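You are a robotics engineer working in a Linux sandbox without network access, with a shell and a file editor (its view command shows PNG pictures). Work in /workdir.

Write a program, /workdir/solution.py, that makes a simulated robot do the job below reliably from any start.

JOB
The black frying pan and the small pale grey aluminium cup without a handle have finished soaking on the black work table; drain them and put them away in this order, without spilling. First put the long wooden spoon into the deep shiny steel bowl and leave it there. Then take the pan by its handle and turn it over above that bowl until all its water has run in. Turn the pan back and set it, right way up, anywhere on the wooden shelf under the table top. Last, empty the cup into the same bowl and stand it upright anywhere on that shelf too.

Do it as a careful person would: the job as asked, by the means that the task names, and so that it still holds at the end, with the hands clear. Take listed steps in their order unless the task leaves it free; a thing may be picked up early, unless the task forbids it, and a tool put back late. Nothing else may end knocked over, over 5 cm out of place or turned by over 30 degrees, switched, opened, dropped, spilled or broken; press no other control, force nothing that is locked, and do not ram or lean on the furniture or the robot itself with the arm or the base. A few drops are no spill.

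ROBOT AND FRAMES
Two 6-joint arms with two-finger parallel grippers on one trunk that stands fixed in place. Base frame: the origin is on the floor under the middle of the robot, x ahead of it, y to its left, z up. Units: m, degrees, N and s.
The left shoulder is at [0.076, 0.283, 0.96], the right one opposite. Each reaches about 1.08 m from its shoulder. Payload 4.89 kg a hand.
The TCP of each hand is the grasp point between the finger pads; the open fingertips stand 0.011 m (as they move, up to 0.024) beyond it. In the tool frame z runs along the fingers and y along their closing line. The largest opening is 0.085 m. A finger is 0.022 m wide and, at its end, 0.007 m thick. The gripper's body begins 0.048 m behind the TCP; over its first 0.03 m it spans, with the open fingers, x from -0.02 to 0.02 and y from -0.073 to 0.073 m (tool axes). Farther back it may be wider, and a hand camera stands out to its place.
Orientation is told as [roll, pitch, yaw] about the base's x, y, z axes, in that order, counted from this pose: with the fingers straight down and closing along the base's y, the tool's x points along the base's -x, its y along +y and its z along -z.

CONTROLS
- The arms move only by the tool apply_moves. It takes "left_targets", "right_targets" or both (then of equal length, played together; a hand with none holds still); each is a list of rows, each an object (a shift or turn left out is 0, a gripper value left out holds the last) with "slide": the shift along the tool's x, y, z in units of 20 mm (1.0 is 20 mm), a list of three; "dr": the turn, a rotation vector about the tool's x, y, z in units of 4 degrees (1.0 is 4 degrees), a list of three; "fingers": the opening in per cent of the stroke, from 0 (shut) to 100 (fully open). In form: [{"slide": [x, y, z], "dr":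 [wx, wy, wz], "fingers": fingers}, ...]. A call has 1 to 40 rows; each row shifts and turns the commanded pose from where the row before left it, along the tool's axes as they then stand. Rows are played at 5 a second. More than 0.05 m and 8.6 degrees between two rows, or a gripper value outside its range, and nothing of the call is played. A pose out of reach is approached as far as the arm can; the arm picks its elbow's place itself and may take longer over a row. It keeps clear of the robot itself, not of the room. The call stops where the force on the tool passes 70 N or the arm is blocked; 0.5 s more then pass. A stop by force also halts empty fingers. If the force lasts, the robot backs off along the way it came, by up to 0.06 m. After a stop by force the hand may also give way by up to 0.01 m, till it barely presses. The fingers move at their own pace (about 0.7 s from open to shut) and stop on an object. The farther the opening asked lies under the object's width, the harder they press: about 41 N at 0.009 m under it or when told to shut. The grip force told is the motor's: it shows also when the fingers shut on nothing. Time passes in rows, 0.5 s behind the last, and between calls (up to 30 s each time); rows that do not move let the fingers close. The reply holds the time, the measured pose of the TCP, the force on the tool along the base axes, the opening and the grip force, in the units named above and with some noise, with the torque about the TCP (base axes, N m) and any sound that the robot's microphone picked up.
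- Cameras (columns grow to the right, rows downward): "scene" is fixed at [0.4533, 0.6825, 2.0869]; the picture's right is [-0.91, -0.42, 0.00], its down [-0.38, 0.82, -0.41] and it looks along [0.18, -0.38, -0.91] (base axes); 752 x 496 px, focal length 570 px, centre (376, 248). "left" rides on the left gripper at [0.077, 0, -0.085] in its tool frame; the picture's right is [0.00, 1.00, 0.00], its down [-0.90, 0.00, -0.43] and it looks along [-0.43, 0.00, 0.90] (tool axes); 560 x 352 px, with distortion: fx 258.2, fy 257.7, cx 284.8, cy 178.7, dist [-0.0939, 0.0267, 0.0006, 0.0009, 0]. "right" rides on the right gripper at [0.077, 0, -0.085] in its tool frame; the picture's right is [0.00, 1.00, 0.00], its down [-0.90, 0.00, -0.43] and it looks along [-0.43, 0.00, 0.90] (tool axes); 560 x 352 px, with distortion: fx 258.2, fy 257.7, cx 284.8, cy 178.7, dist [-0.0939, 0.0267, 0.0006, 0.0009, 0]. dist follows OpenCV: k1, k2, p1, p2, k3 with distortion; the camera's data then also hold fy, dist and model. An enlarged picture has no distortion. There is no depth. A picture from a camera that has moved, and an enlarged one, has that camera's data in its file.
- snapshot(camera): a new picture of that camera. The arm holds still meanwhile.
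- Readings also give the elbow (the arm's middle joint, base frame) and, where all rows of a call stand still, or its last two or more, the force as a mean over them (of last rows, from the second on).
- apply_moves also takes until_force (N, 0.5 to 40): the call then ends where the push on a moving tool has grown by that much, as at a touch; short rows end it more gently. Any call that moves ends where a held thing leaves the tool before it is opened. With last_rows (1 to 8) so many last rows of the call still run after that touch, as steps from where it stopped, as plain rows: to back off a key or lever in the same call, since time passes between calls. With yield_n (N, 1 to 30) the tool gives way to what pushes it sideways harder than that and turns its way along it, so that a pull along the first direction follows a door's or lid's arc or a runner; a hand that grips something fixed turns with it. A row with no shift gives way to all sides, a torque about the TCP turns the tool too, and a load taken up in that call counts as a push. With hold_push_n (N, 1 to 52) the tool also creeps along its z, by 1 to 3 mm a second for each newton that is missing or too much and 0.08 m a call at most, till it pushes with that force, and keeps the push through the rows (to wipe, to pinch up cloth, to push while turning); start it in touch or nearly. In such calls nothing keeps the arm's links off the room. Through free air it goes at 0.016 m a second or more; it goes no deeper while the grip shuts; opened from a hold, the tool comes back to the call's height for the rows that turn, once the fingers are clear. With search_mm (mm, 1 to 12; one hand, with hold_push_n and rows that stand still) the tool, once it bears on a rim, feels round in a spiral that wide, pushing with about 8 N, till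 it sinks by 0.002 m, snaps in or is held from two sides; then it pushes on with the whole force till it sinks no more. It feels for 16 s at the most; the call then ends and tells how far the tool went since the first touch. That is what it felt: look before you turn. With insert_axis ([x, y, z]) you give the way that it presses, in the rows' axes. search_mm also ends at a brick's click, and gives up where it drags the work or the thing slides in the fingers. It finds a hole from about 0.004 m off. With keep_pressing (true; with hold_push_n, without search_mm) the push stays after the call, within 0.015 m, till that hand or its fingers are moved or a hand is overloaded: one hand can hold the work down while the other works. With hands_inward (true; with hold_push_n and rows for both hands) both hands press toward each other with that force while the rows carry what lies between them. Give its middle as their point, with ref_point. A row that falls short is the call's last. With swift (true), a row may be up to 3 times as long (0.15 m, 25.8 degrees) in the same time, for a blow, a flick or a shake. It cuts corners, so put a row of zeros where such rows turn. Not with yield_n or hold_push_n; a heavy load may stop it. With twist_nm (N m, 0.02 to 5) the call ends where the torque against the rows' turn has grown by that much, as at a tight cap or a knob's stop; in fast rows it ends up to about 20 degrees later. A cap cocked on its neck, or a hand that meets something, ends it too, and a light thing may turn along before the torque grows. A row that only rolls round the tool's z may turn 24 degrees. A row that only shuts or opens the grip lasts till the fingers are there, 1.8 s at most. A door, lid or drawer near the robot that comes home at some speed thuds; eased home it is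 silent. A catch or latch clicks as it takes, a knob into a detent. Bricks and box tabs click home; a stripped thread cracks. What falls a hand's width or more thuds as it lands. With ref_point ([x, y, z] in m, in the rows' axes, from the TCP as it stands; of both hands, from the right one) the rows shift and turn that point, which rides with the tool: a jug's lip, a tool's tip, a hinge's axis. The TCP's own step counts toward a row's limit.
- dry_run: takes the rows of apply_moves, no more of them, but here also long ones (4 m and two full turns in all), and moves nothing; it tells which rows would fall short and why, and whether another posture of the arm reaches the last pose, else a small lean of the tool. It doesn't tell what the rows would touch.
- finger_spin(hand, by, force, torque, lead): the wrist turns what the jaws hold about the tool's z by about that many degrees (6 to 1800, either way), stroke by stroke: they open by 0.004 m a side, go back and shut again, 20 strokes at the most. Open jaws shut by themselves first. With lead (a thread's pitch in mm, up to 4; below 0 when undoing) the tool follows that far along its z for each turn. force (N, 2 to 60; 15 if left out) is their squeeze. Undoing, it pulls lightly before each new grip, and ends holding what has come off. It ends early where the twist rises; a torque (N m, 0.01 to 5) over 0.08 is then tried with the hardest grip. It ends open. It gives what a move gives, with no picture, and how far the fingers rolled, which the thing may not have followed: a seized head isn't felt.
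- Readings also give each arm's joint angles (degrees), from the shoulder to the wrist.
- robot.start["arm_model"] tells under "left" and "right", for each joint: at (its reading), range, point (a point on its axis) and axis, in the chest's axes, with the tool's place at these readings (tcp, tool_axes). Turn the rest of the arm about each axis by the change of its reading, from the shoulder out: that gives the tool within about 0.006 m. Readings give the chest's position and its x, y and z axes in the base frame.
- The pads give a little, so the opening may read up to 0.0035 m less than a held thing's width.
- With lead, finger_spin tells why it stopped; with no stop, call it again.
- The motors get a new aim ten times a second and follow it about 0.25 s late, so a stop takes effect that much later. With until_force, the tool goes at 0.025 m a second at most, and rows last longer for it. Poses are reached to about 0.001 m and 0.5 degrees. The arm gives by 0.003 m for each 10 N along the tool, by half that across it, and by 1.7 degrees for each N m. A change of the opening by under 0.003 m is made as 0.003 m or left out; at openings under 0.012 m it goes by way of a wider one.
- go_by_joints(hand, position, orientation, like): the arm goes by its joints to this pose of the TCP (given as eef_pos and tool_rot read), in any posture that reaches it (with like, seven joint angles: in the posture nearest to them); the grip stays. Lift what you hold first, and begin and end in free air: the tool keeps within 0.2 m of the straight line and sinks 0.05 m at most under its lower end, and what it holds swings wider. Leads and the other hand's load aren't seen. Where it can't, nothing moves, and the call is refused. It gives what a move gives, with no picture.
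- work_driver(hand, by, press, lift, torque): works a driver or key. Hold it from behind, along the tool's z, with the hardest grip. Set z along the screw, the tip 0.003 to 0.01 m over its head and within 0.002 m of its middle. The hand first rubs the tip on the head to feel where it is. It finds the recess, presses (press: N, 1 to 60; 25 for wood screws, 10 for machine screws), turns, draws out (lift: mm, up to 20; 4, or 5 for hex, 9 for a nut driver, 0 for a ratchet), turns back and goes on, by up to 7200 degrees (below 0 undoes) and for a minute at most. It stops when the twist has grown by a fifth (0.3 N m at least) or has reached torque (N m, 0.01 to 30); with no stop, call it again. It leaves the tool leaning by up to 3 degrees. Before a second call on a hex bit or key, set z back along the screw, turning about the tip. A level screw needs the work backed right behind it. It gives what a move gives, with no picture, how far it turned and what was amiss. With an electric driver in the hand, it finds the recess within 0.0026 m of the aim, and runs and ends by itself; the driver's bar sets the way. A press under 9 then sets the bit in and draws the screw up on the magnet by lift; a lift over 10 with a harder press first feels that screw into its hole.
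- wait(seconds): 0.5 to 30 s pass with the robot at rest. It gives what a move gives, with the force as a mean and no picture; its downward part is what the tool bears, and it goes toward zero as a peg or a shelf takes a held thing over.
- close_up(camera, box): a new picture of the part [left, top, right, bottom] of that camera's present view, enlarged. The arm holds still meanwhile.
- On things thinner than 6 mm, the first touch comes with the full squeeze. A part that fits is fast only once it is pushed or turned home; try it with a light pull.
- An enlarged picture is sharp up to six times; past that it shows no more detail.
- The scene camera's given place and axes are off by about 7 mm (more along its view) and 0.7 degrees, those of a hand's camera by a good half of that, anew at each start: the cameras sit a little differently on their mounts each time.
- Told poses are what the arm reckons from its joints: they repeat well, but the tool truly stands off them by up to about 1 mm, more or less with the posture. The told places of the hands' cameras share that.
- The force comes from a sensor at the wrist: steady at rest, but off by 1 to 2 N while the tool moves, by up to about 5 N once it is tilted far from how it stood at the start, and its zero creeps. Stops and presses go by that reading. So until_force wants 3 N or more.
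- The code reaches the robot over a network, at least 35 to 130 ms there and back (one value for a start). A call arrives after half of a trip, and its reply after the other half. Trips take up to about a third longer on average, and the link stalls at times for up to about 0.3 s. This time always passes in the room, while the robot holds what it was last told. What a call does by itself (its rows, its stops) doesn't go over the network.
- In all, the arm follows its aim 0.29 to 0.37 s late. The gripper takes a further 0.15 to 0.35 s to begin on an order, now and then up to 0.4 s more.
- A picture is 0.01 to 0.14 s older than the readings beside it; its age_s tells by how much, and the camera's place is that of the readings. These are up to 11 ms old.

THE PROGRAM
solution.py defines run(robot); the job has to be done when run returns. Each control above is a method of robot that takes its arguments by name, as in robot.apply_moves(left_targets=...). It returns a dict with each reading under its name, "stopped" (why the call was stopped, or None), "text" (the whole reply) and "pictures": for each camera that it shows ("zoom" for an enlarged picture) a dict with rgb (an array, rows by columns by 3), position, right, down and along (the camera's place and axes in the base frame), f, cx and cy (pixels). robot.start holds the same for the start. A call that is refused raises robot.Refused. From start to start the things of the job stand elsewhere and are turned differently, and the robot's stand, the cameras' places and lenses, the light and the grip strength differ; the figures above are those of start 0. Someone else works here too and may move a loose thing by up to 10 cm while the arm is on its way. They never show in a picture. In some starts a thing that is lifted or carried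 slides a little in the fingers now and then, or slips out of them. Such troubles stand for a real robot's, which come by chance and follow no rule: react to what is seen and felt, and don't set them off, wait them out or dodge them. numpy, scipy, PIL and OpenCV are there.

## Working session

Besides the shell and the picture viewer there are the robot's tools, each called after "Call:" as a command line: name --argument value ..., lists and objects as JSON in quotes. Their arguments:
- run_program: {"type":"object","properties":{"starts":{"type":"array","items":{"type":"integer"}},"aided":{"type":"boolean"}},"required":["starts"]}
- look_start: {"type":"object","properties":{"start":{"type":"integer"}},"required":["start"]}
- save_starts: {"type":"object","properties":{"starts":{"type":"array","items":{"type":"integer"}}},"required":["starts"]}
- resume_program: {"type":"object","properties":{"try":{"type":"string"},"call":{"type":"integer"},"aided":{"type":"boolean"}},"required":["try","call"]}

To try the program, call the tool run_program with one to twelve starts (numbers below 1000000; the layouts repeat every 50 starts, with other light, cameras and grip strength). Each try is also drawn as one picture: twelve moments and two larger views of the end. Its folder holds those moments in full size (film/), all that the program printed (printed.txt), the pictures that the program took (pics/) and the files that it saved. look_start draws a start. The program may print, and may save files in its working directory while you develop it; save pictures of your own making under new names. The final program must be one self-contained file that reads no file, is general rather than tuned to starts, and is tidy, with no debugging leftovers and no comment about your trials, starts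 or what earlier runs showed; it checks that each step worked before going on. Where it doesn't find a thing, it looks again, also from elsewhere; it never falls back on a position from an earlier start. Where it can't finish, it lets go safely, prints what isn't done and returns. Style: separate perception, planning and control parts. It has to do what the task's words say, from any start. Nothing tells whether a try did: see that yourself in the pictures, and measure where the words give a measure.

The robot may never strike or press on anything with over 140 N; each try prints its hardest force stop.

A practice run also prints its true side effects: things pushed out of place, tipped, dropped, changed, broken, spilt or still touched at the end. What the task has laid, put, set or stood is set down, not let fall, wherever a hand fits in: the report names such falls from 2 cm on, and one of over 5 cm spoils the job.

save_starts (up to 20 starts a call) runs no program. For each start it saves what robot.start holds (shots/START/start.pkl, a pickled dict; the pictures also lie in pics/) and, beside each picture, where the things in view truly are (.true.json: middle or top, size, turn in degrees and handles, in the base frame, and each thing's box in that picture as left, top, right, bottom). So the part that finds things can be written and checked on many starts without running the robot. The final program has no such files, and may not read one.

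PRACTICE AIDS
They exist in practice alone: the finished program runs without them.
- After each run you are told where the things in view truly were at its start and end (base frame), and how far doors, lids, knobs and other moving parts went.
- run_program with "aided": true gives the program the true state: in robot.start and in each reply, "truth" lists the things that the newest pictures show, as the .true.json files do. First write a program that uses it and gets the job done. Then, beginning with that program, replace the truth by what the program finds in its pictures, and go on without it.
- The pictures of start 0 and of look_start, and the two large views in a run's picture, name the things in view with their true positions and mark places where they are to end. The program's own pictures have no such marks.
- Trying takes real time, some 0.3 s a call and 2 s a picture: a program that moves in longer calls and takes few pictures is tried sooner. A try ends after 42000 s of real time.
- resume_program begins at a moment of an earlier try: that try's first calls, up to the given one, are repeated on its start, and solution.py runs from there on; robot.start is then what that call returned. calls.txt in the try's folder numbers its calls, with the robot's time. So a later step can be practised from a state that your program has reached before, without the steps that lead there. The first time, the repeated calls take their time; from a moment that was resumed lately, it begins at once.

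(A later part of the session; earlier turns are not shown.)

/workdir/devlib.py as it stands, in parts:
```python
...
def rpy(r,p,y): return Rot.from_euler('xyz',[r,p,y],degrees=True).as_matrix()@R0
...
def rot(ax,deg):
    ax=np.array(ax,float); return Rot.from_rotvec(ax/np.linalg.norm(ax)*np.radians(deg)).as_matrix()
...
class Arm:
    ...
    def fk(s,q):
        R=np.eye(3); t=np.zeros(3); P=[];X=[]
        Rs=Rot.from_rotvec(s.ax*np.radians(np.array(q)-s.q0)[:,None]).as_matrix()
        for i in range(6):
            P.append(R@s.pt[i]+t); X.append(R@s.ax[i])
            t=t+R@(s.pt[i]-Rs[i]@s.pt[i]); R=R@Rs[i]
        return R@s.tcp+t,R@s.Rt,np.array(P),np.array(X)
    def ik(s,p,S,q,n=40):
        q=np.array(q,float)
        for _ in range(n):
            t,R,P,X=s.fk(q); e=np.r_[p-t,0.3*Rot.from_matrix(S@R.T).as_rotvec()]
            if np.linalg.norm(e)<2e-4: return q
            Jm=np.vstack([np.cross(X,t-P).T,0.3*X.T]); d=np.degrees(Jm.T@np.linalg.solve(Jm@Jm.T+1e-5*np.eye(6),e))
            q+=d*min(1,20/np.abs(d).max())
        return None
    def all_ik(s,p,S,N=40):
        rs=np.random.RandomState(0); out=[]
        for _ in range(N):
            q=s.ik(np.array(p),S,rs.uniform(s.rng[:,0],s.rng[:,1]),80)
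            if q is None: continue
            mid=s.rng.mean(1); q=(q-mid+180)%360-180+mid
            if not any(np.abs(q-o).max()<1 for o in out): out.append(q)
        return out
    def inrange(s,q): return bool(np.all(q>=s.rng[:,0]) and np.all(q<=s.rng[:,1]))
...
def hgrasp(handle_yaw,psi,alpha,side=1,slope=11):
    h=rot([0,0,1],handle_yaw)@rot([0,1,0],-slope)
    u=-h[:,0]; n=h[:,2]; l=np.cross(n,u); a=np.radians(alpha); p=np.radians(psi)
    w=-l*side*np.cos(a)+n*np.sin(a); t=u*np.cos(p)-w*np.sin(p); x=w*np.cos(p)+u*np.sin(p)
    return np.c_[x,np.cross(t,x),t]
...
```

View /workdir/v/a.jpg

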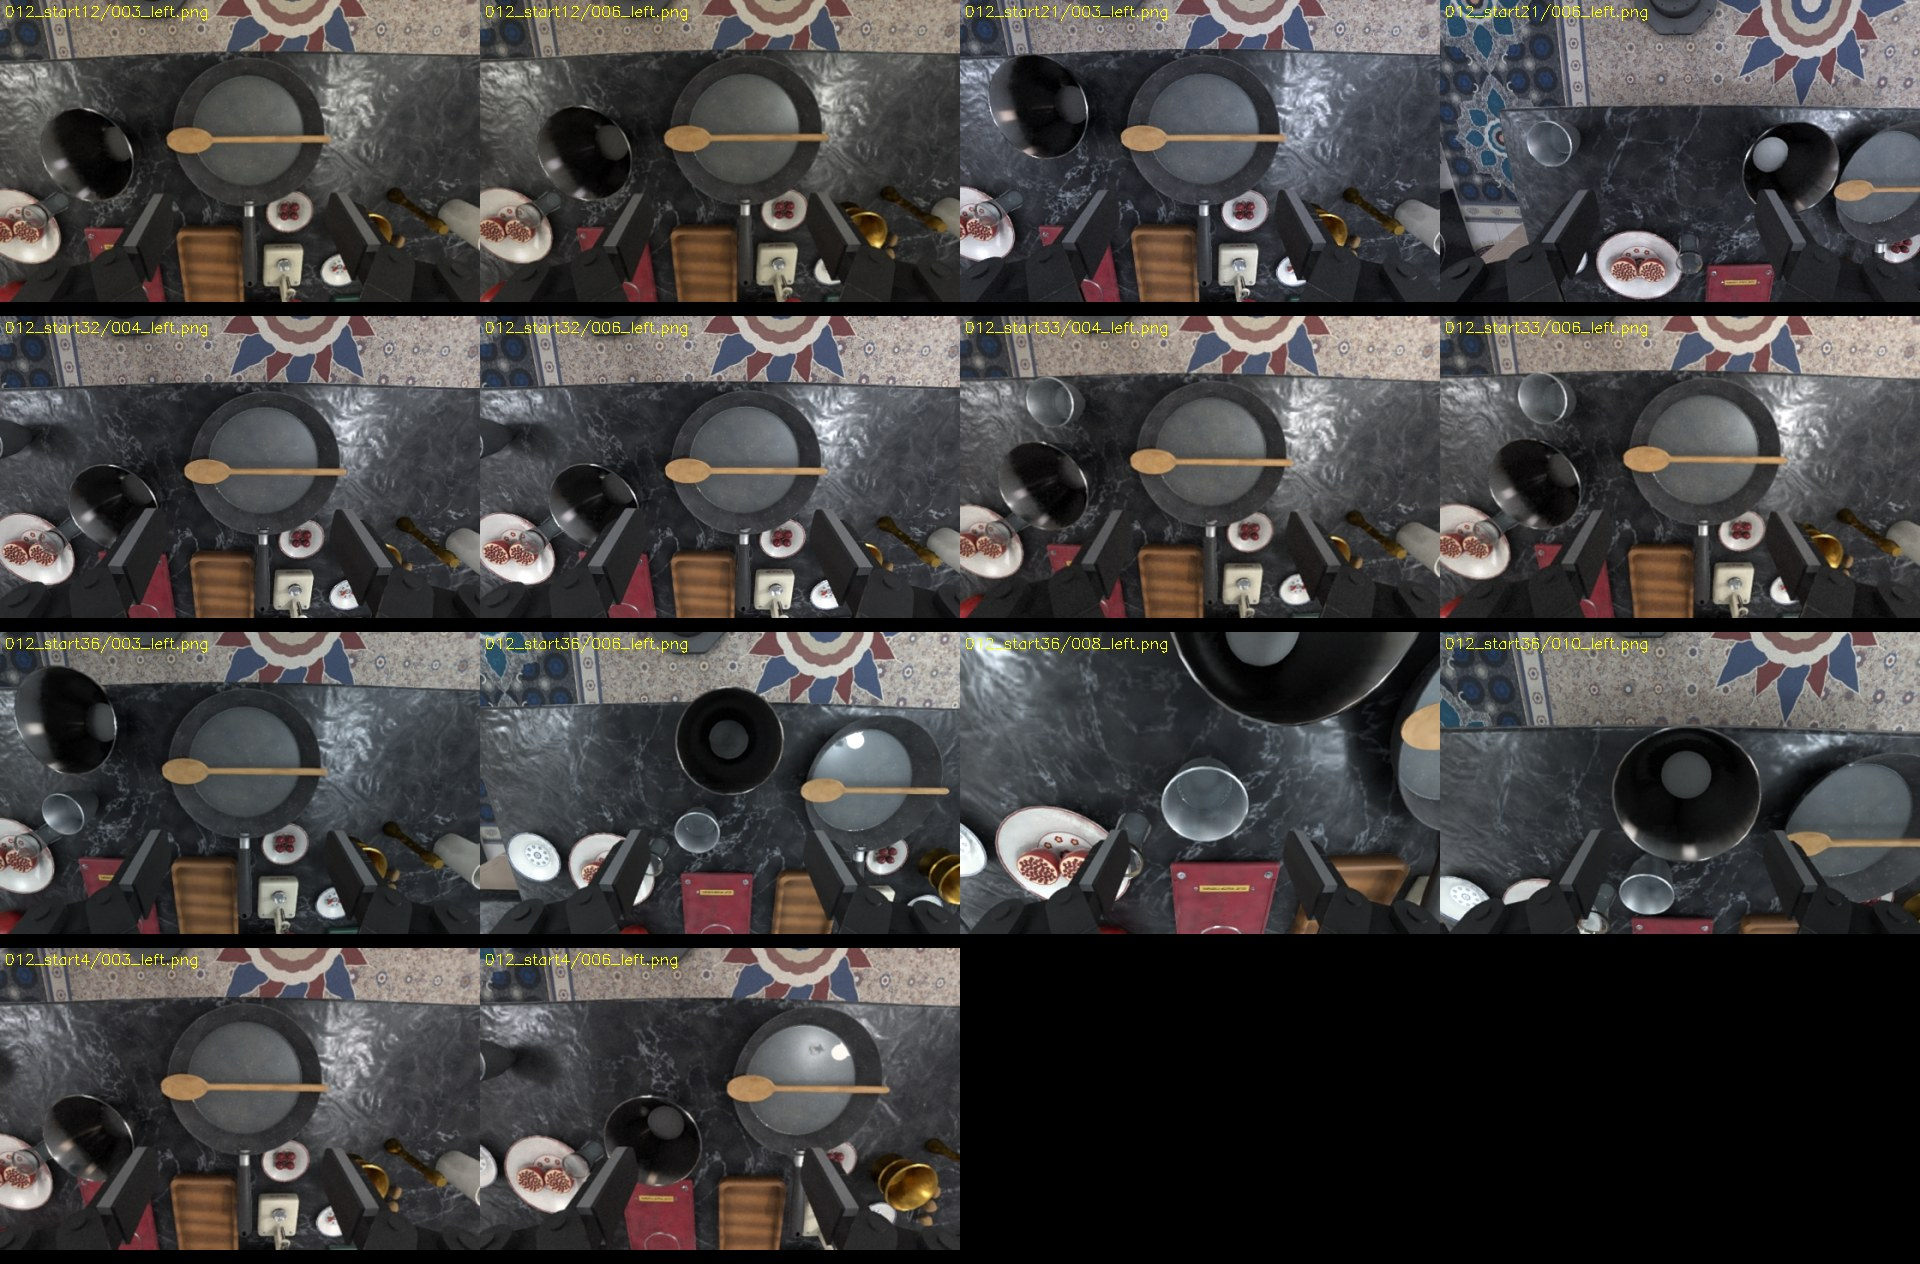

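```bash
cd /workdir; ls; ls dev runs; cat dev/lib0.py; cat dev/kin.py
```

```text
cam.py
dev
devlib.py
mont.py
pics
runs
shots
solution.py
start0
tab.py
v
dev:
e1.py
e2.py
e3.py
e4.py
e5.py
e6.py
e7.py
e8.py
e9.py
kin.py
lib0.py

runs:
002_start1
004_start0
005_start0
006_start0
007_start0
008_start0
009_start0
010_start0
011_start0
012_start12
012_start21
012_start32
012_start33
012_start36
012_start4
import numpy as np, pickle, time
class Woke(Exception): pass
from scipy.spatial.transform import Rotation as Rot, Slerp
R0=np.diag([-1.,1,-1])
def rpy(r,p,y): return Rot.from_euler('xyz',[r,p,y],degrees=True).as_matrix()@R0
def torpy(R): return Rot.from_matrix(R@R0).as_euler('xyz',degrees=True)
def rot(ax,deg):
    ax=np.array(ax,float); return Rot.from_rotvec(ax/np.linalg.norm(ax)*np.radians(deg)).as_matrix()
class Bot:
    def __init__(s,robot):
        s.r=robot; s.last=robot.start; s.n=0; s.real=0; s.track=False; s.quiet=False
        s.cmd={h:s.meas(h) for h in('left','right')}
    def meas(s,h): return np.array(s.last[h+'_eef_pos']),rpy(*s.last[h+'_tool_rot'])
    def rows(s,h,poses,fingers=None):
        p,R=s.cmd[h] if s.track else s.meas(h); out=[]
        for q,S in poses:
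            row={'slide':(R.T@(q-p)/0.02).tolist(),'dr':(np.degrees(Rot.from_matrix(R.T@S).as_rotvec())/4).tolist()}
            if fingers is not None: row['fingers']=fingers
            out.append(row); p,R=q,S
        return out
    def line(s,h,q,S,v=0.04,w=7):
        p,R=s.cmd[h]; q=np.array(q,float); rv=Rot.from_matrix(S@R.T).as_rotvec()
        n=int(max(1,np.ceil(np.linalg.norm(q-p)/v),np.ceil(np.degrees(np.linalg.norm(rv))/w)))
        return [(p+(q-p)*k/n,Rot.from_rotvec(rv*k/n).as_matrix()@R) for k in range(1,n+1)]
    def play(s,h,poses,fingers=None,**kw):
        for i in range(0,len(poses),40):
            ch=poses[i:i+40]
            t0=time.time(); ts=s.last['t']
            s.last=s.r.apply_moves(**{h+'_targets':s.rows(h,ch,fingers)},**kw)
            s.real=time.time()-t0; s.sim=s.last['t']-ts
            s.cmd[h]=ch[-1]
            if not s.quiet: s.show(h)
            if s.real>20+6*s.sim: raise Woke()
            if s.last['stopped']:
                s.cmd[h]=s.meas(h); break
        return s.last
    def show(s,h):
        l=s.last; p,R=s.meas(h); q,S=s.cmd[h]
        print('t',l['t'],'real',round(s.real,1),h[0],l[h+'_eef_pos'],l[h+'_tool_rot'],'err',np.round((p-q)*1000,1),np.round(np.degrees(Rot.from_matrix(R@S.T).as_rotvec()),1),'F',l[h+'_wrist_force'],'T',l[h+'_wrist_torque'],'op',l[h+'_opening'],l[h+'_grasp_force'],'q',np.round(l[h+'_joint angles']).astype(int).tolist(),l['stopped'] or '')
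    def go(s,h,q,S=None,v=0.04,w=7,fingers=None,**kw):
        if S is None: S=s.cmd[h][1]
        return s.play(h,s.line(h,q,S,v,w),fingers,**kw)
    def grip(s,h,f,n=3): return s.play(h,[s.cmd[h]]*n,f)
    def snap(s,c): return s.r.snapshot(camera=c)['pictures'][c]
    def zoom(s,c,box): return s.r.close_up(camera=c,box=box)['pictures']['zoom']

def ease(n): 
    k=np.arange(1,n+1)/n; return 0.5-0.5*np.cos(np.pi*k)
def run(robot):
    try: main(robot)
    except Woke: print('WOKE')
class Arm:
    J=[0,1,3,4,5,6]
    def __init__(s,start,h):
        m=start['arm_model'][h]; s.h=h
        c=np.array(start['chest position']); A=np.array(start['chest axes']).T
        s.q0=np.array(m['at'])[s.J]; s.rng=np.array(m['range'])[s.J]
        s.pt=np.array(m['point'])[s.J]@A.T+c; ax=np.array(m['axis'])[s.J]@A.T; s.ax=ax/np.linalg.norm(ax,axis=1)[:,None]
        s.tcp=A@np.array(m['tcp'])+c; s.Rt=A@np.array(m['tool_axes']).T
    def fk(s,q):
        R=np.eye(3); t=np.zeros(3); P=[];X=[]
        Rs=Rot.from_rotvec(s.ax*np.radians(np.array(q)-s.q0)[:,None]).as_matrix()
        for i in range(6):
            P.append(R@s.pt[i]+t); X.append(R@s.ax[i])
            t=t+R@(s.pt[i]-Rs[i]@s.pt[i]); R=R@Rs[i]
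        return R@s.tcp+t,R@s.Rt,np.array(P),np.array(X)
    def ik(s,p,S,q,n=40):
        q=np.array(q,float)
        for _ in range(n):
            t,R,P,X=s.fk(q); e=np.r_[p-t,0.3*Rot.from_matrix(S@R.T).as_rotvec()]
            if np.linalg.norm(e)<2e-4: return q
            Jm=np.vstack([np.cross(X,t-P).T,0.3*X.T]); d=np.degrees(Jm.T@np.linalg.solve(Jm@Jm.T+1e-5*np.eye(6),e))
            q+=d*min(1,20/np.abs(d).max())
        return None
    def all_ik(s,p,S,N=40):
        rs=np.random.RandomState(0); out=[]
        for _ in range(N):
            q=s.ik(np.array(p),S,rs.uniform(s.rng[:,0],s.rng[:,1]),80)
            if q is None: continue
            mid=s.rng.mean(1); q=(q-mid+180)%360-180+mid
            if not any(np.abs(q-o).max()<1 for o in out): out.append(q)
        return out
    def inrange(s,q): return bool(np.all(q>=s.rng[:,0]) and np.all(q<=s.rng[:,1]))
def q7(q): return [float(q[0]),float(q[1]),0.0]+[float(a) for a in q[2:]]
def q6(l): return np.array(l)[[0,1,3,4,5,6]]
def truth(b,names=('pan','spoon','bowl','cup')):
    for t in b.last.get('truth',[]):
        if t['name'].split()[-1] in names: print('   ',t['name'],t.get('centre'),t.get('yaw'),t.get('tilt'),t.get('foot_top_z'),t.get('handles'))
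def vgrasp(handle_yaw,psi,slope=11,camup=True):
    h=rot([0,0,1],handle_yaw)@rot([0,1,0],-slope)
    u=-h[:,0]; n=h[:,2]; t=rot(n,psi)@u
    y=n if camup else -n
    return np.c_[np.cross(y,t),y,t]
def look(b,c='scene',names=('pan',)):
    r=b.r.snapshot(camera=c); b.last['truth']=r.get('truth',[]); truth(b,names); return r['pictures'][c]
def joints(b,h,p,R,like=None):
    kw={} if like is None else {'like':q7(like)}
    b.last=b.r.go_by_joints(hand=h,position=[float(a) for a in p],orientation=torpy(R).tolist(),**kw); b.cmd[h]=(np.array(p,float),R); b.show(h)
def feel(b,h='left',t=1.0):
    b.last=b.r.wait(seconds=t); print('   mean F',b.last[h+'_mean force'],'T',b.last[h+'_wrist_torque'],'op',b.last[h+'_opening'],b.last[h+'_grasp_force'])
def hgrasp(handle_yaw,psi,alpha,side=1,slope=11):
    h=rot([0,0,1],handle_yaw)@rot([0,1,0],-slope)
    u=-h[:,0]; n=h[:,2]; l=np.cross(n,u); a=np.radians(alpha); p=np.radians(psi)
    w=-l*side*np.cos(a)+n*np.sin(a); t=u*np.cos(p)-w*np.sin(p); x=w*np.cos(p)+u*np.sin(p)
    return np.c_[x,np.cross(t,x),t]
def smooth(b,h,q,S=None,T=2.0,fingers=None,**kw):
    p,R=b.cmd[h] if b.track else b.meas(h); q=np.array(q,float); S=b.cmd[h][1] if S is None else S
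    rv=Rot.from_matrix(S@R.T).as_rotvec()
    return b.play(h,[(p+(q-p)*k,Rot.from_rotvec(rv*k).as_matrix()@R) for k in ease(int(T*5))],fingers,**kw)
```

```bash
cd /workdir; cat cam.py; cat mont.py; for f in dev/e5.py dev/e6.py dev/e7.py dev/e8.py dev/e9.py; do echo "== $f"; cat $f; done
```

```text
import json,cv2,numpy as np
class Cam:
        d=json.load(open(path.replace('.png','.json'))); s.d=d; s.img=cv2.imread(path)
        s.p=np.array(d['position']); s.R=np.array([d['right'],d['down'],d['along']])
        s.K=np.array([[d['f'],0,d['cx']],[0,d.get('fy',d['f']),d['cy']],[0,0,1]]); s.dist=np.array(d.get('dist',[0]*5),float)
    def proj(s,P):
        P=np.asarray(P,float); c=(P-s.p)@s.R.T; x=c[...,0]/c[...,2]; y=c[...,1]/c[...,2]
        k1,k2,p1,p2,k3=s.dist; r2=x*x+y*y; g=1+k1*r2+k2*r2**2+k3*r2**3
        xd=x*g+2*p1*x*y+p2*(r2+2*x*x); yd=y*g+p1*(r2+2*y*y)+2*p2*x*y
        uv=np.stack([xd*s.K[0,0]+s.K[0,2],yd*s.K[1,1]+s.K[1,2]],-1); uv[c[...,2]<=0]=-1e4
        return uv
    def ray(s,u,v):
        n=cv2.undistortPoints(np.array([[[u,v]]],float),s.K,s.dist)[0,0]; return s.R.T@np.array([n[0],n[1],1])
    def hit(s,u,v,ax,val):
        r=s.ray(u,v); return s.p+r*(val-s.p[ax])/r[ax]
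    def plane(s,ax,val,a,b,res,grid=0.02):
        # a: horizontal range, b: vertical range (top to bottom); remaining axes in order given by ax
        A=np.arange(a[0],a[1],res*np.sign(a[1]-a[0])); B=np.arange(b[0],b[1],res*np.sign(b[1]-b[0]))
        AA,BB=np.meshgrid(A,B); C=np.full_like(AA,val)
        P=np.stack({2:[BB,AA,C],0:[C,AA,BB],1:[AA,C,BB]}[ax],-1)
        uv=s.proj(P).astype(np.float32); im=cv2.remap(s.img,uv[...,0],uv[...,1],cv2.INTER_CUBIC)
        if grid:
            im=(255*(im/255.)**0.7).astype(np.uint8); o=im.copy()
            for g in np.arange(np.ceil(min(a)/grid),max(a)/grid)*grid:
                i=int(round(abs(g-a[0])/res)); cv2.line(o,(i,0),(i,len(B)),(0,255,0),1); cv2.putText(im,f'{g:.2f}',(i+1,10),0,0.33,(0,255,255),1)
            for g in np.arange(np.ceil(min(b)/grid),max(b)/grid)*grid:
                i=int(round(abs(g-b[0])/res)); cv2.line(o,(0,i),(len(A),i),(0,255,0),1); cv2.putText(im,f'{g:.2f}',(0,i-1),0,0.33,(0,255,255),1)
            im=cv2.addWeighted(im,0.8,o,0.2,0)
        return im
def tile(ims,out):
    w=sum(i.shape[1] for i in ims[0]); rows=[]
    W=max(sum(i.shape[1] for i in r) for r in ims)
    for r in ims:
        h=max(i.shape[0] for i in r); c=np.zeros((h,W,3),np.uint8); x=0
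        for i in r: c[:i.shape[0],x:x+i.shape[1]]=i; x+=i.shape[1]
        rows.append(c)
    cv2.imwrite(out,np.vstack(rows),[1,90])
import sys,cv2,numpy as np,os
def mont(files,out,cols=3,w=640):
    ims=[]
    for f in files:
        im=cv2.imread(f); h=int(w*0.66); s=min(w/im.shape[1],h/im.shape[0]); im=cv2.resize(im,None,fx=s,fy=s,interpolation=cv2.INTER_AREA if s<1 else cv2.INTER_CUBIC)
        c=np.zeros((h,w,3),np.uint8); c[:im.shape[0],:im.shape[1]]=im[:h,:w]
        cv2.putText(c,'/'.join(f.split('/')[-3::2])[-32:],(4,16),0,0.5,(0,255,255),1); ims.append(c)
    while len(ims)%cols: ims.append(ims[0]*0)
    cv2.imwrite(out,np.vstack([np.hstack(ims[i:i+cols]) for i in range(0,len(ims),cols)]),[1,88])
if __name__=='__main__': mont(sys.argv[4:],sys.argv[1],int(sys.argv[2]),int(sys.argv[3]))
== dev/e5.py
def main(robot):
    b=Bot(robot)
    z=b.meas('left')[0][2]
    key=np.array([[0.73,0.5,0,-11],[0.69,0.52,0,-11],[0.68,0.56,0,-11],[0.68,0.60,-8,-10],[0.68,0.64,-18,-8],[0.68,0.68,-30,-4],[0.68,0.72,-45,0],[0.68,0.74,-65,0],[0.68,0.74,-90,0],[0.68,0.74,-120,0],[0.68,0.74,-150,0],[0.68,0.74,-180,0]])
    for a,c in zip(key[:-1],key[1:]):
        ps=[]
        for k in ease(15):
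            x,y,th,pi=a+(c-a)*k; Z=rot([0,0,1],th)
            ps.append((np.array([x,y,z])+Z@[0.18,0,0],Z@rpy(0,pi,0)@rot([0,0,1],180)))
        b.play('left',ps)
    look(b)
== dev/e6.py
def main(robot):
    b=Bot(robot)
    b.grip('left',45,1); b.grip('left',70,1); p,R=b.meas('left'); b.go('left',p+[0,0,0.13],R); look(b,'left')
    hy=181; d=rot([0,0,1],hy)@[1,0,0]
    hp=np.array([0.435,0.739,0.992])
    def at(r): return hp+(r-0.247)*d+[0,0,(r-0.247)*np.tan(np.radians(11))]
    A=Arm(pickle.load(open('/workdir/shots/0/start.pkl','rb')),'left')
    first=True
    for psi,al,r in((37,0,0.185),):
        S=hgrasp(hy,psi,al); g=at(r)-0.005*S[:,2]; out=S[:,0]*np.cos(np.radians(psi))-S[:,2]*np.sin(np.radians(psi))
        if first:
            joints(b,'left',g+0.06*out+[0,0,0.14],S,[-52,0,134,36,-84,-99]); first=False
        b.go('left',g+0.06*out,S,fingers=60,v=0.03); feel(b)
        smooth(b,'left',g,S,2); look(b,'left')
        b.grip('left',32,1); b.grip('left',0,1); feel(b)
        p=b.meas('left')[0]
        for k in (0.008,0.02,0.035):
            smooth(b,'left',p+[0,0,k],S,2); feel(b); look(b,'left')
        feel(b,t=5); look(b,'left')
== dev/e7.py
def main(robot):
    b=Bot(robot); S=b.cmd['left'][1]
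    b.grip('left',32,1); b.grip('left',0,1); feel(b); look(b,'left')
    p=b.meas('left')[0]
    for k in (0.008,0.02,0.035):
        smooth(b,'left',p+[0,0,k],S,2); feel(b); look(b,'left')
    feel(b,t=5); look(b,'left')
== dev/e8.py
def main(robot):
    b=Bot(robot); b.quiet=True
    hy=181; hp=np.array([0.435,0.739,0.992])
    for psi,al,r in((40,0,0.185),(39,-30,0.185),(38,-50,0.185),(36,-90,0.185)):
        d=rot([0,0,1],hy)@[1,0,0]
        g0=hp+(r-0.247)*d+[0,0,(r-0.247)*np.tan(np.radians(11))]
        S=hgrasp(hy,psi,al); g=g0-0.005*S[:,2]; out=S[:,0]*np.cos(np.radians(psi))-S[:,2]*np.sin(np.radians(psi))
        b.track=False
        b.go('left',g+0.05*out,S,fingers=50,v=0.03); smooth(b,'left',g,S,1.6); b.track=True
        T0=np.array(b.last['left_wrist_torque']); F0=np.array(b.last['left_wrist_force'])
        b.grip('left',34,1); b.grip('left',0,1)
        lat=np.cross([0,0,1],-d); u=-(rot([0,0,1],hy)@rot([0,1,0],-11))[:,0]
        print('psi',psi,'alpha',al,'q',b.last['left_joint angles'])
        def rep(tag,C):
            l=b.last; e=np.degrees(Rot.from_matrix(b.meas('left')[1]@S.T).as_rotvec())
            print('  ',tag,'rot',e.round(1),'F',(l['left_wrist_force']-F0).round(1),'T',(l['left_wrist_torque']-T0).round(2),'op',l['left_opening'],l['stopped'] or '')
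        rep('grip',S)
        for a in (2,4,6,8,10,13):
            C=rot(lat,a)@S; smooth(b,'left',g+[0,0,0.002],C,0.8); rep(f'pitch {a}',C)
        look(b,'left')
        smooth(b,'left',g,S,1.6); rep('back',S)
        b.grip('left',50,1); look(b,'left'); b.track=False
        smooth(b,'left',g+0.05*out,S,1.2)
        t=[t for t in b.last.get('truth',[]) if 'pan' in t['name']]
        if t: hp=np.array(t[0]['handles'][0]); hy=t[0]['yaw']
== dev/e9.py
def main(robot):
    print('T0',time.strftime('%H:%M:%S'))
    b=Bot(robot); b.quiet=True
    T={t['name']:t for t in robot.start['truth']}
    c=np.array(T['aluminium cup']['centre']); bw=np.array(T['deep steel bowl']['centre']); pan=np.array(T['frying pan']['centre'])
    def view(h,target,dist,pitch=0,yaw=0):
        R=rpy(0,pitch,yaw); along=R@[-0.43,0,0.903]
        b.go(h,np.array(target)-dist*along-R@[0.077,0,-0.085],R,v=0.05,w=8); return b.snap(h)
    b.go('right',[0.35,-0.3,1.3],rpy(0,0,0),v=0.05)
    view('left',pan+[-0.05,0,0],0.42,10)
    view('left',(c+bw)/2,0.42,10)
    view('left',c,0.25,0)
    view('left',bw,0.3,5)
    print('T1',time.strftime('%H:%M:%S'))
```

View /workdir/start0/pics/000_scene.png

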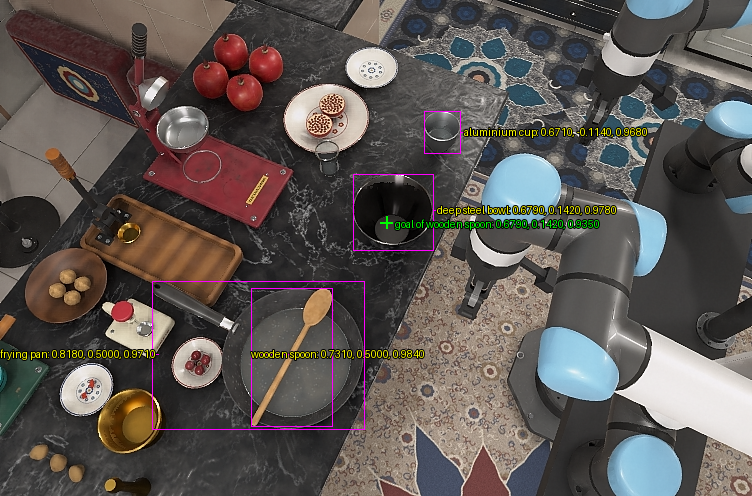

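```bash
cd /workdir; cat runs/008_start0/calls.txt | cut -c1-150; ls runs/008_start0 runs/008_start0/*/ runs/004_start0/pics; cat shots/0/pics/000_scene.true.json | head -c 3000
```

```text
1 3.5 s apply_moves
2 5.3 s apply_moves
3 5.4 s snapshot
4 7.4 s apply_moves
5 9.4 s apply_moves
6 9.5 s snapshot
7 12.2 s apply_moves
8 12.4 s snapshot
9 12.6 s snapshot
10 14.8 s apply_moves
11 17.2 s apply_moves
12 17.3 s snapshot
13 19.3 s apply_moves
14 19.4 s snapshot
15 20.8 s apply_moves
16 21.0 s snapshot
17 24.8 s apply_moves
18 28.2 s apply_moves
19 31.6 s apply_moves
20 33.2 s apply_moves
21 34.6 s apply_moves
22 34.7 s snapshot
23 36.7 s apply_moves
24 41.5 s apply_moves
25 45.2 s apply_moves
26 49.0 s apply_moves
27 52.8 s apply_moves
28 56.7 s apply_moves
29 60.5 s apply_moves
30 64.3 s apply_moves
31 68.3 s apply_moves
32 72.2 s apply_moves
33 75.9 s apply_moves
34 79.8 s apply_moves
35 79.9 s snapshot
runs/004_start0/pics:
000_left.json
000_left.png
000_right.json
000_right.png
000_scene.json
000_scene.png
002_left.json
002_left.png
004_left.json
004_left.png
005_zoom.json
005_zoom.png
008_left.json
008_left.png
012_left.json
012_left.png
014_left.json
014_left.png
016_left.json
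016_left.png
019_right.json
019_right.png
021_right.json
021_right.png
022_scene.json
022_scene.png

runs/008_start0:
calls.txt
film
film.png
pics
printed.txt
solution.py

runs/008_start0/film/:
00_0s.png
01_5s.png
02_12s.png
03_25s.png
04_32s.png
05_37s.png
06_45s.png
07_53s.png
08_61s.png
09_76s.png
10_80s.png
11_80s.png

runs/008_start0/pics/:
047_scene.json
047_scene.png
{"time_s": 0.0, "things": [{"name": "wooden spoon", "centre": [0.731, 0.5, 0.984], "size": [0.299, 0.048, 0.016], "yaw": -90.0, "tilt": 12, "foot_top_z": [0.969, 0.999], "handles": [[0.732, 0.559, 0.983]], "box": [251, 288, 332, 426]}, {"name": "deep steel bowl", "centre": [0.679, 0.142, 0.978], "size": [0.17, 0.17, 0.101], "yaw": 111.0, "tilt": 0, "foot_top_z": [0.928, 1.029], "box": [353, 174, 433, 250]}, {"name": "frying pan", "centre": [0.818, 0.5, 0.971], "size": [0.456, 0.28, 0.086], "yaw": 0.0, "tilt": 0, "foot_top_z": [0.928, 1.014], "handles": [[0.977, 0.5, 0.992]], "box": [152, 281, 364, 429]}, {"name": "aluminium cup", "centre": [0.671, -0.114, 0.968], "size": [0.084, 0.084, 0.08], "yaw": -49.0, "tilt": 0, "foot_top_z": [0.928, 1.008], "box": [424, 111, 460, 153]}]}
```

```bash
cd /workdir; cat > /tmp/k1.py <<'E'
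exec(open('/workdir/devlib.py').read())
st=pickle.load(open('/workdir/shots/0/start.pkl','rb')); A=Arm(st,'left')
print(A.rng, A.q0)
print(A.pt.round(3), A.ax.round(2), A.tcp.round(3))
for hy in (-150,-135):
  d=rot([0,0,1],hy)@[1,0,0]; g=np.array([0.68,0.74,0.979])+0.185*d
  q=A.ik(g,rpy(0,0,hy+180),A.q0); print('pinch',q.round())
  for al in (20,30):
    S=hgrasp(hy,39,al,-1,12); 
    for q in A.all_ik(g,S): 
        if A.inrange(q): print(hy,al,q.round(), A.fk(q)[2][2].round(2))
E
python3 /tmp/k1.py; cat runs/008_start0/printed.txt | cut -c1-260 | tail -6; cat runs/011_start0/printed.txt | cut -c1-200 | head -60
```

```text
[[-170.  170.]
 [ -95.  112.]
 [   2.  164.]
 [ -66.  273.]
 [-170.  170.]
 [-175.  175.]] [ -6.57 -11.52  79.93  68.41  90.    -6.59]
[[ 0.06   0.42   0.96 ]
 [ 0.076  0.283  0.96 ]
 [-0.023  0.403  1.376]
 [ 0.339  0.445  1.521]
 [ 0.353  0.319  1.521]
 [ 0.453  0.33   1.421]] [[ 0.    0.   -1.  ]
 [-0.11  0.99  0.  ]
 [-0.11  0.99  0.  ]
 [ 0.11 -0.99  0.  ]
 [ 0.99  0.11  0.  ]
 [ 0.    0.    1.  ]] [0.453 0.33  1.279]
pinch [-42.   5. 109. 114.  90. -12.]
-150 20 [-70.  17. 114. -25. -24.  18.] [0.11 0.54 1.37]
-150 20 [ -70.    9.  145.  178.   24. -162.] [0.09 0.48 1.38]
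-150 30 [-68.  15. 112. -29. -31.  11.] [0.11 0.52 1.37]
-150 30 [ -68.    4.  144.  172.   31. -169.] [0.08 0.45 1.38]
pinch [-36.   7. 108. 114.  90.   9.]
-135 20 [-58.   3. 123.   3. -43.  56.] [0.08 0.44 1.38]
-135 20 [ -58.   18.  148.  222.   43. -124.] [0.14 0.53 1.36]
-135 30 [-55.   4. 119.  -6. -49.  46.] [0.08 0.44 1.38]
-135 30 [ -55.   11.  147.  209.   49. -134.] [0.11 0.48 1.38]
t 64.3 real 11.4 l [0.7553, 0.5777, 0.9784] [0.3, -0.2, 115.1] err [-0.8  0.8  0.3] [0.1 0.4 0.1] F [-1.4, -0.3, 0.6] T [-0.1, -0.04, 0.35] op 0.0241 40.0 q [-24, 32, 0, 73, 105, 90, 92] 
t 68.3 real 12.3 l [0.6797, 0.561, 0.9776] [0.0, -0.2, 89.8] err [-0.3  1.  -0.5] [ 0.2 -0.  -0.2] F [-1.8, 0.8, 0.6] T [-0.16, 0.08, 0.33] op 0.0241 40.8 q [-25, 21, 0, 89, 110, 90, 65] 
t 72.2 real 10.6 l [0.5906, 0.5848, 0.9776] [0.1, -0.1, 60.2] err [ 0.6  0.7 -0.5] [0.1 0.  0.2] F [-0.8, 1.5, 1.2] T [0.15, 0.14, 0.4] op 0.0241 40.9 q [-31, 11, 0, 103, 114, 90, 29] 
t 75.9 real 10.1 l [0.5253, 0.6511, 0.9779] [-0.1, -0.3, 29.9] err [ 1.2  1.1 -0.2] [ 0.1 -0.3 -0.1] F [-1.0, 0.0, 1.4] T [0.29, 0.13, 0.32] op 0.0241 40.8 q [-41, 6, 0, 109, 115, 90, -12] 
t 79.8 real 10.1 l [0.501, 0.7403, 0.9778] [0.1, -0.1, 0.2] err [ 1.   0.3 -0.3] [ 0.1 -0.1  0.2] F [-0.6, 1.6, 0.8] T [0.17, -0.17, 0.51] op 0.0241 40.5 q [-50, 9, 0, 105, 114, 90, -50] 
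    frying pan [0.595, 0.742, 0.972] -179.0 0 [0.928, 1.017] [[0.435, 0.739, 0.995]]
psi 40 alpha 0 q [-58.3, -0.3, 0.0, 133.1, 33.0, -73.6, -100.6]
   grip rot [-0.2  1.2  0.1] F [ 2.2 -0.1 -1. ] T [-0.07  0.83  0.12] op 0.0193 
   pitch 2 rot [-0.3  1.9  0. ] F [ 1.4  0.7 -5.1] T [ 0.01  0.27 -0.05] op 0.0193 
   pitch 4 rot [-0.2  3.   0.4] F [ 2.5  0.1 -2.8] T [-0.1  -0.34  0.07] op 0.0193 
   pitch 6 rot [-0.2  3.5  0.4] F [ 3.1  0.7 -0.3] T [-0.04 -1.16  0.08] op 0.0193 
   pitch 8 rot [0.  4.2 0.6] F [3.2 0.9 1.8] T [ 0.06 -1.76  0.12] op 0.0196 
   pitch 10 rot [-0.2  6.3  0.6] F [0.7 0.7 3.1] T [ 0.11 -1.9   0.22] op 0.0207 
   pitch 13 rot [-0.2  8.9  0.5] F [0.8 1.  3.8] T [ 0.17 -2.05  0.3 ] op 0.0224 
    frying pan [0.595, 0.742, 0.975] -179.0 1 [0.927, 1.024] [[0.436, 0.739, 1.0]]
   back rot [-0.2  1.3  0.2] F [ 1.   0.3 -6.1] T [-0.19  0.99  0.03] op 0.0193 
    frying pan [0.596, 0.741, 0.971] -179.0 0 [0.928, 1.014] [[0.436, 0.739, 0.992]]
psi 39 alpha -30 q [-64.0, 7.5, 0.0, 142.8, 70.1, -61.2, -116.4]
   grip rot [0.  0.9 0.4] F [0.9 2.  1.3] T [-0.17  0.69  0.39] op 0.0221 
   pitch 2 rot [0.  1.7 0. ] F [ 2.1  1.4 -3. ] T [-0.15  0.01  0.17] op 0.0221 
   pitch 4 rot [-0.3  2.5  0.1] F [0.2 0.5 0.1] T [-0.27 -0.59 -0.1 ] op 0.0221 
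   pitch 6 rot [-0.7  3.2  0. ] F [1.4 0.8 2.3] T [-0.35 -1.33 -0.07] op 0.0221 
   pitch 8 rot [-0.6  4.2 -0.1] F [2.6 1.7 4.6] T [-0.46 -2.   -0.08] op 0.0224 
   pitch 10 rot [-0.9  5.4  0.2] F [4.2 1.6 5.8] T [-0.46 -2.28  0.1 ] op 0.0227 
   pitch 13 rot [-0.6  7.8  0.6] F [2.7 2.3 7. ] T [-0.37 -2.85  0.41] op 0.0241 
    frying pan [0.596, 0.738, 0.976] 179.0 1 [0.926, 1.026] [[0.437, 0.74, 1.001]]
   back rot [-0.5  1.1  0.1] F [ 0.4  1.3 -4.6] T [-0.29  0.62  0.04] op 0.0221 
    frying pan [0.596, 0.738, 0.971] 179.0 0 [0.928, 1.014] [[0.437, 0.742, 0.992]]
psi 38 alpha -50 q [-70.1, 17.0, 0.0, 144.8, 96.7, -46.7, -120.9]
   grip rot [0.  0.4 0.5] F [0.7 3.4 0.4] T [-0.05  0.22  0.23] op 0.0235 
   pitch 2 rot [0.  1.2 0.3] F [ 2.4  1.8 -2.1] T [ 0.05 -0.19  0.09] op 0.0235 
   pitch 4 rot [0.1 1.8 0.1] F [4.4 1.3 0.1] T [-0.07 -0.99  0.25] op 0.0232 
   pitch 6 rot [-0.   2.5  0.2] F [2.9 2.4 3.1] T [ 0.   -1.85  0.2 ] op 0.0235 
   pitch 8 rot [-0.1  4.6 -0.8] F [ 0.6 -0.3  4.1] T [-0.21 -1.8  -0.35] op 0.0241 
WOKE
```

```bash
cd /workdir; python3 mont.py v/m1.jpg 3 620 runs/004_start0/pics/012_left.png runs/004_start0/pics/014_left.png runs/004_start0/pics/016_left.png runs/004_start0/pics/019_right.png runs/004_start0/pics/021_right.png runs/004_start0/pics/022_scene.png runs/008_start0/film/09_76s.png runs/008_start0/film/11_80s.png shots/4/pics/000_scene.png; cat dev/e1.py
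```

```text
def run(robot):
    import os; print(os.getcwd(), os.path.exists('/workdir/dev'))
    b=Bot(robot)
    r=b.go('left',[0.62,0.5,1.25],rpy(0,0,0)); print(r['text'])
    b.snap('left')
    b.go('left',[0.85,0.5,1.15],rpy(0,0,0)); b.snap('left')
    z=b.zoom('left',[200,100,380,260]); print({k:(v if k!='rgb' else v.shape) for k,v in z.items()})
    b.go('left',[0.85,0.42,1.12],rpy(0,0,90)); b.snap('left')
    b.go('left',[0.62,0.5,1.25],rpy(0,0,0))
    b.go('left',[0.45,0.5,1.1],rpy(0,-30,0)); b.snap('left')
    b.go('left',[0.45,0.5,0.9],rpy(0,-20,0)); b.snap('left')
    b.go('left',[0.48,0.5,0.75],rpy(0,-30,0)); b.snap('left')
    b.go('right',[0.55,-0.11,1.05],rpy(0,-40,0)); b.snap('right')
    b.go('right',[0.5,-0.11,1.02],rpy(0,-60,0)); b.snap('right')
    b.snap('scene')
```

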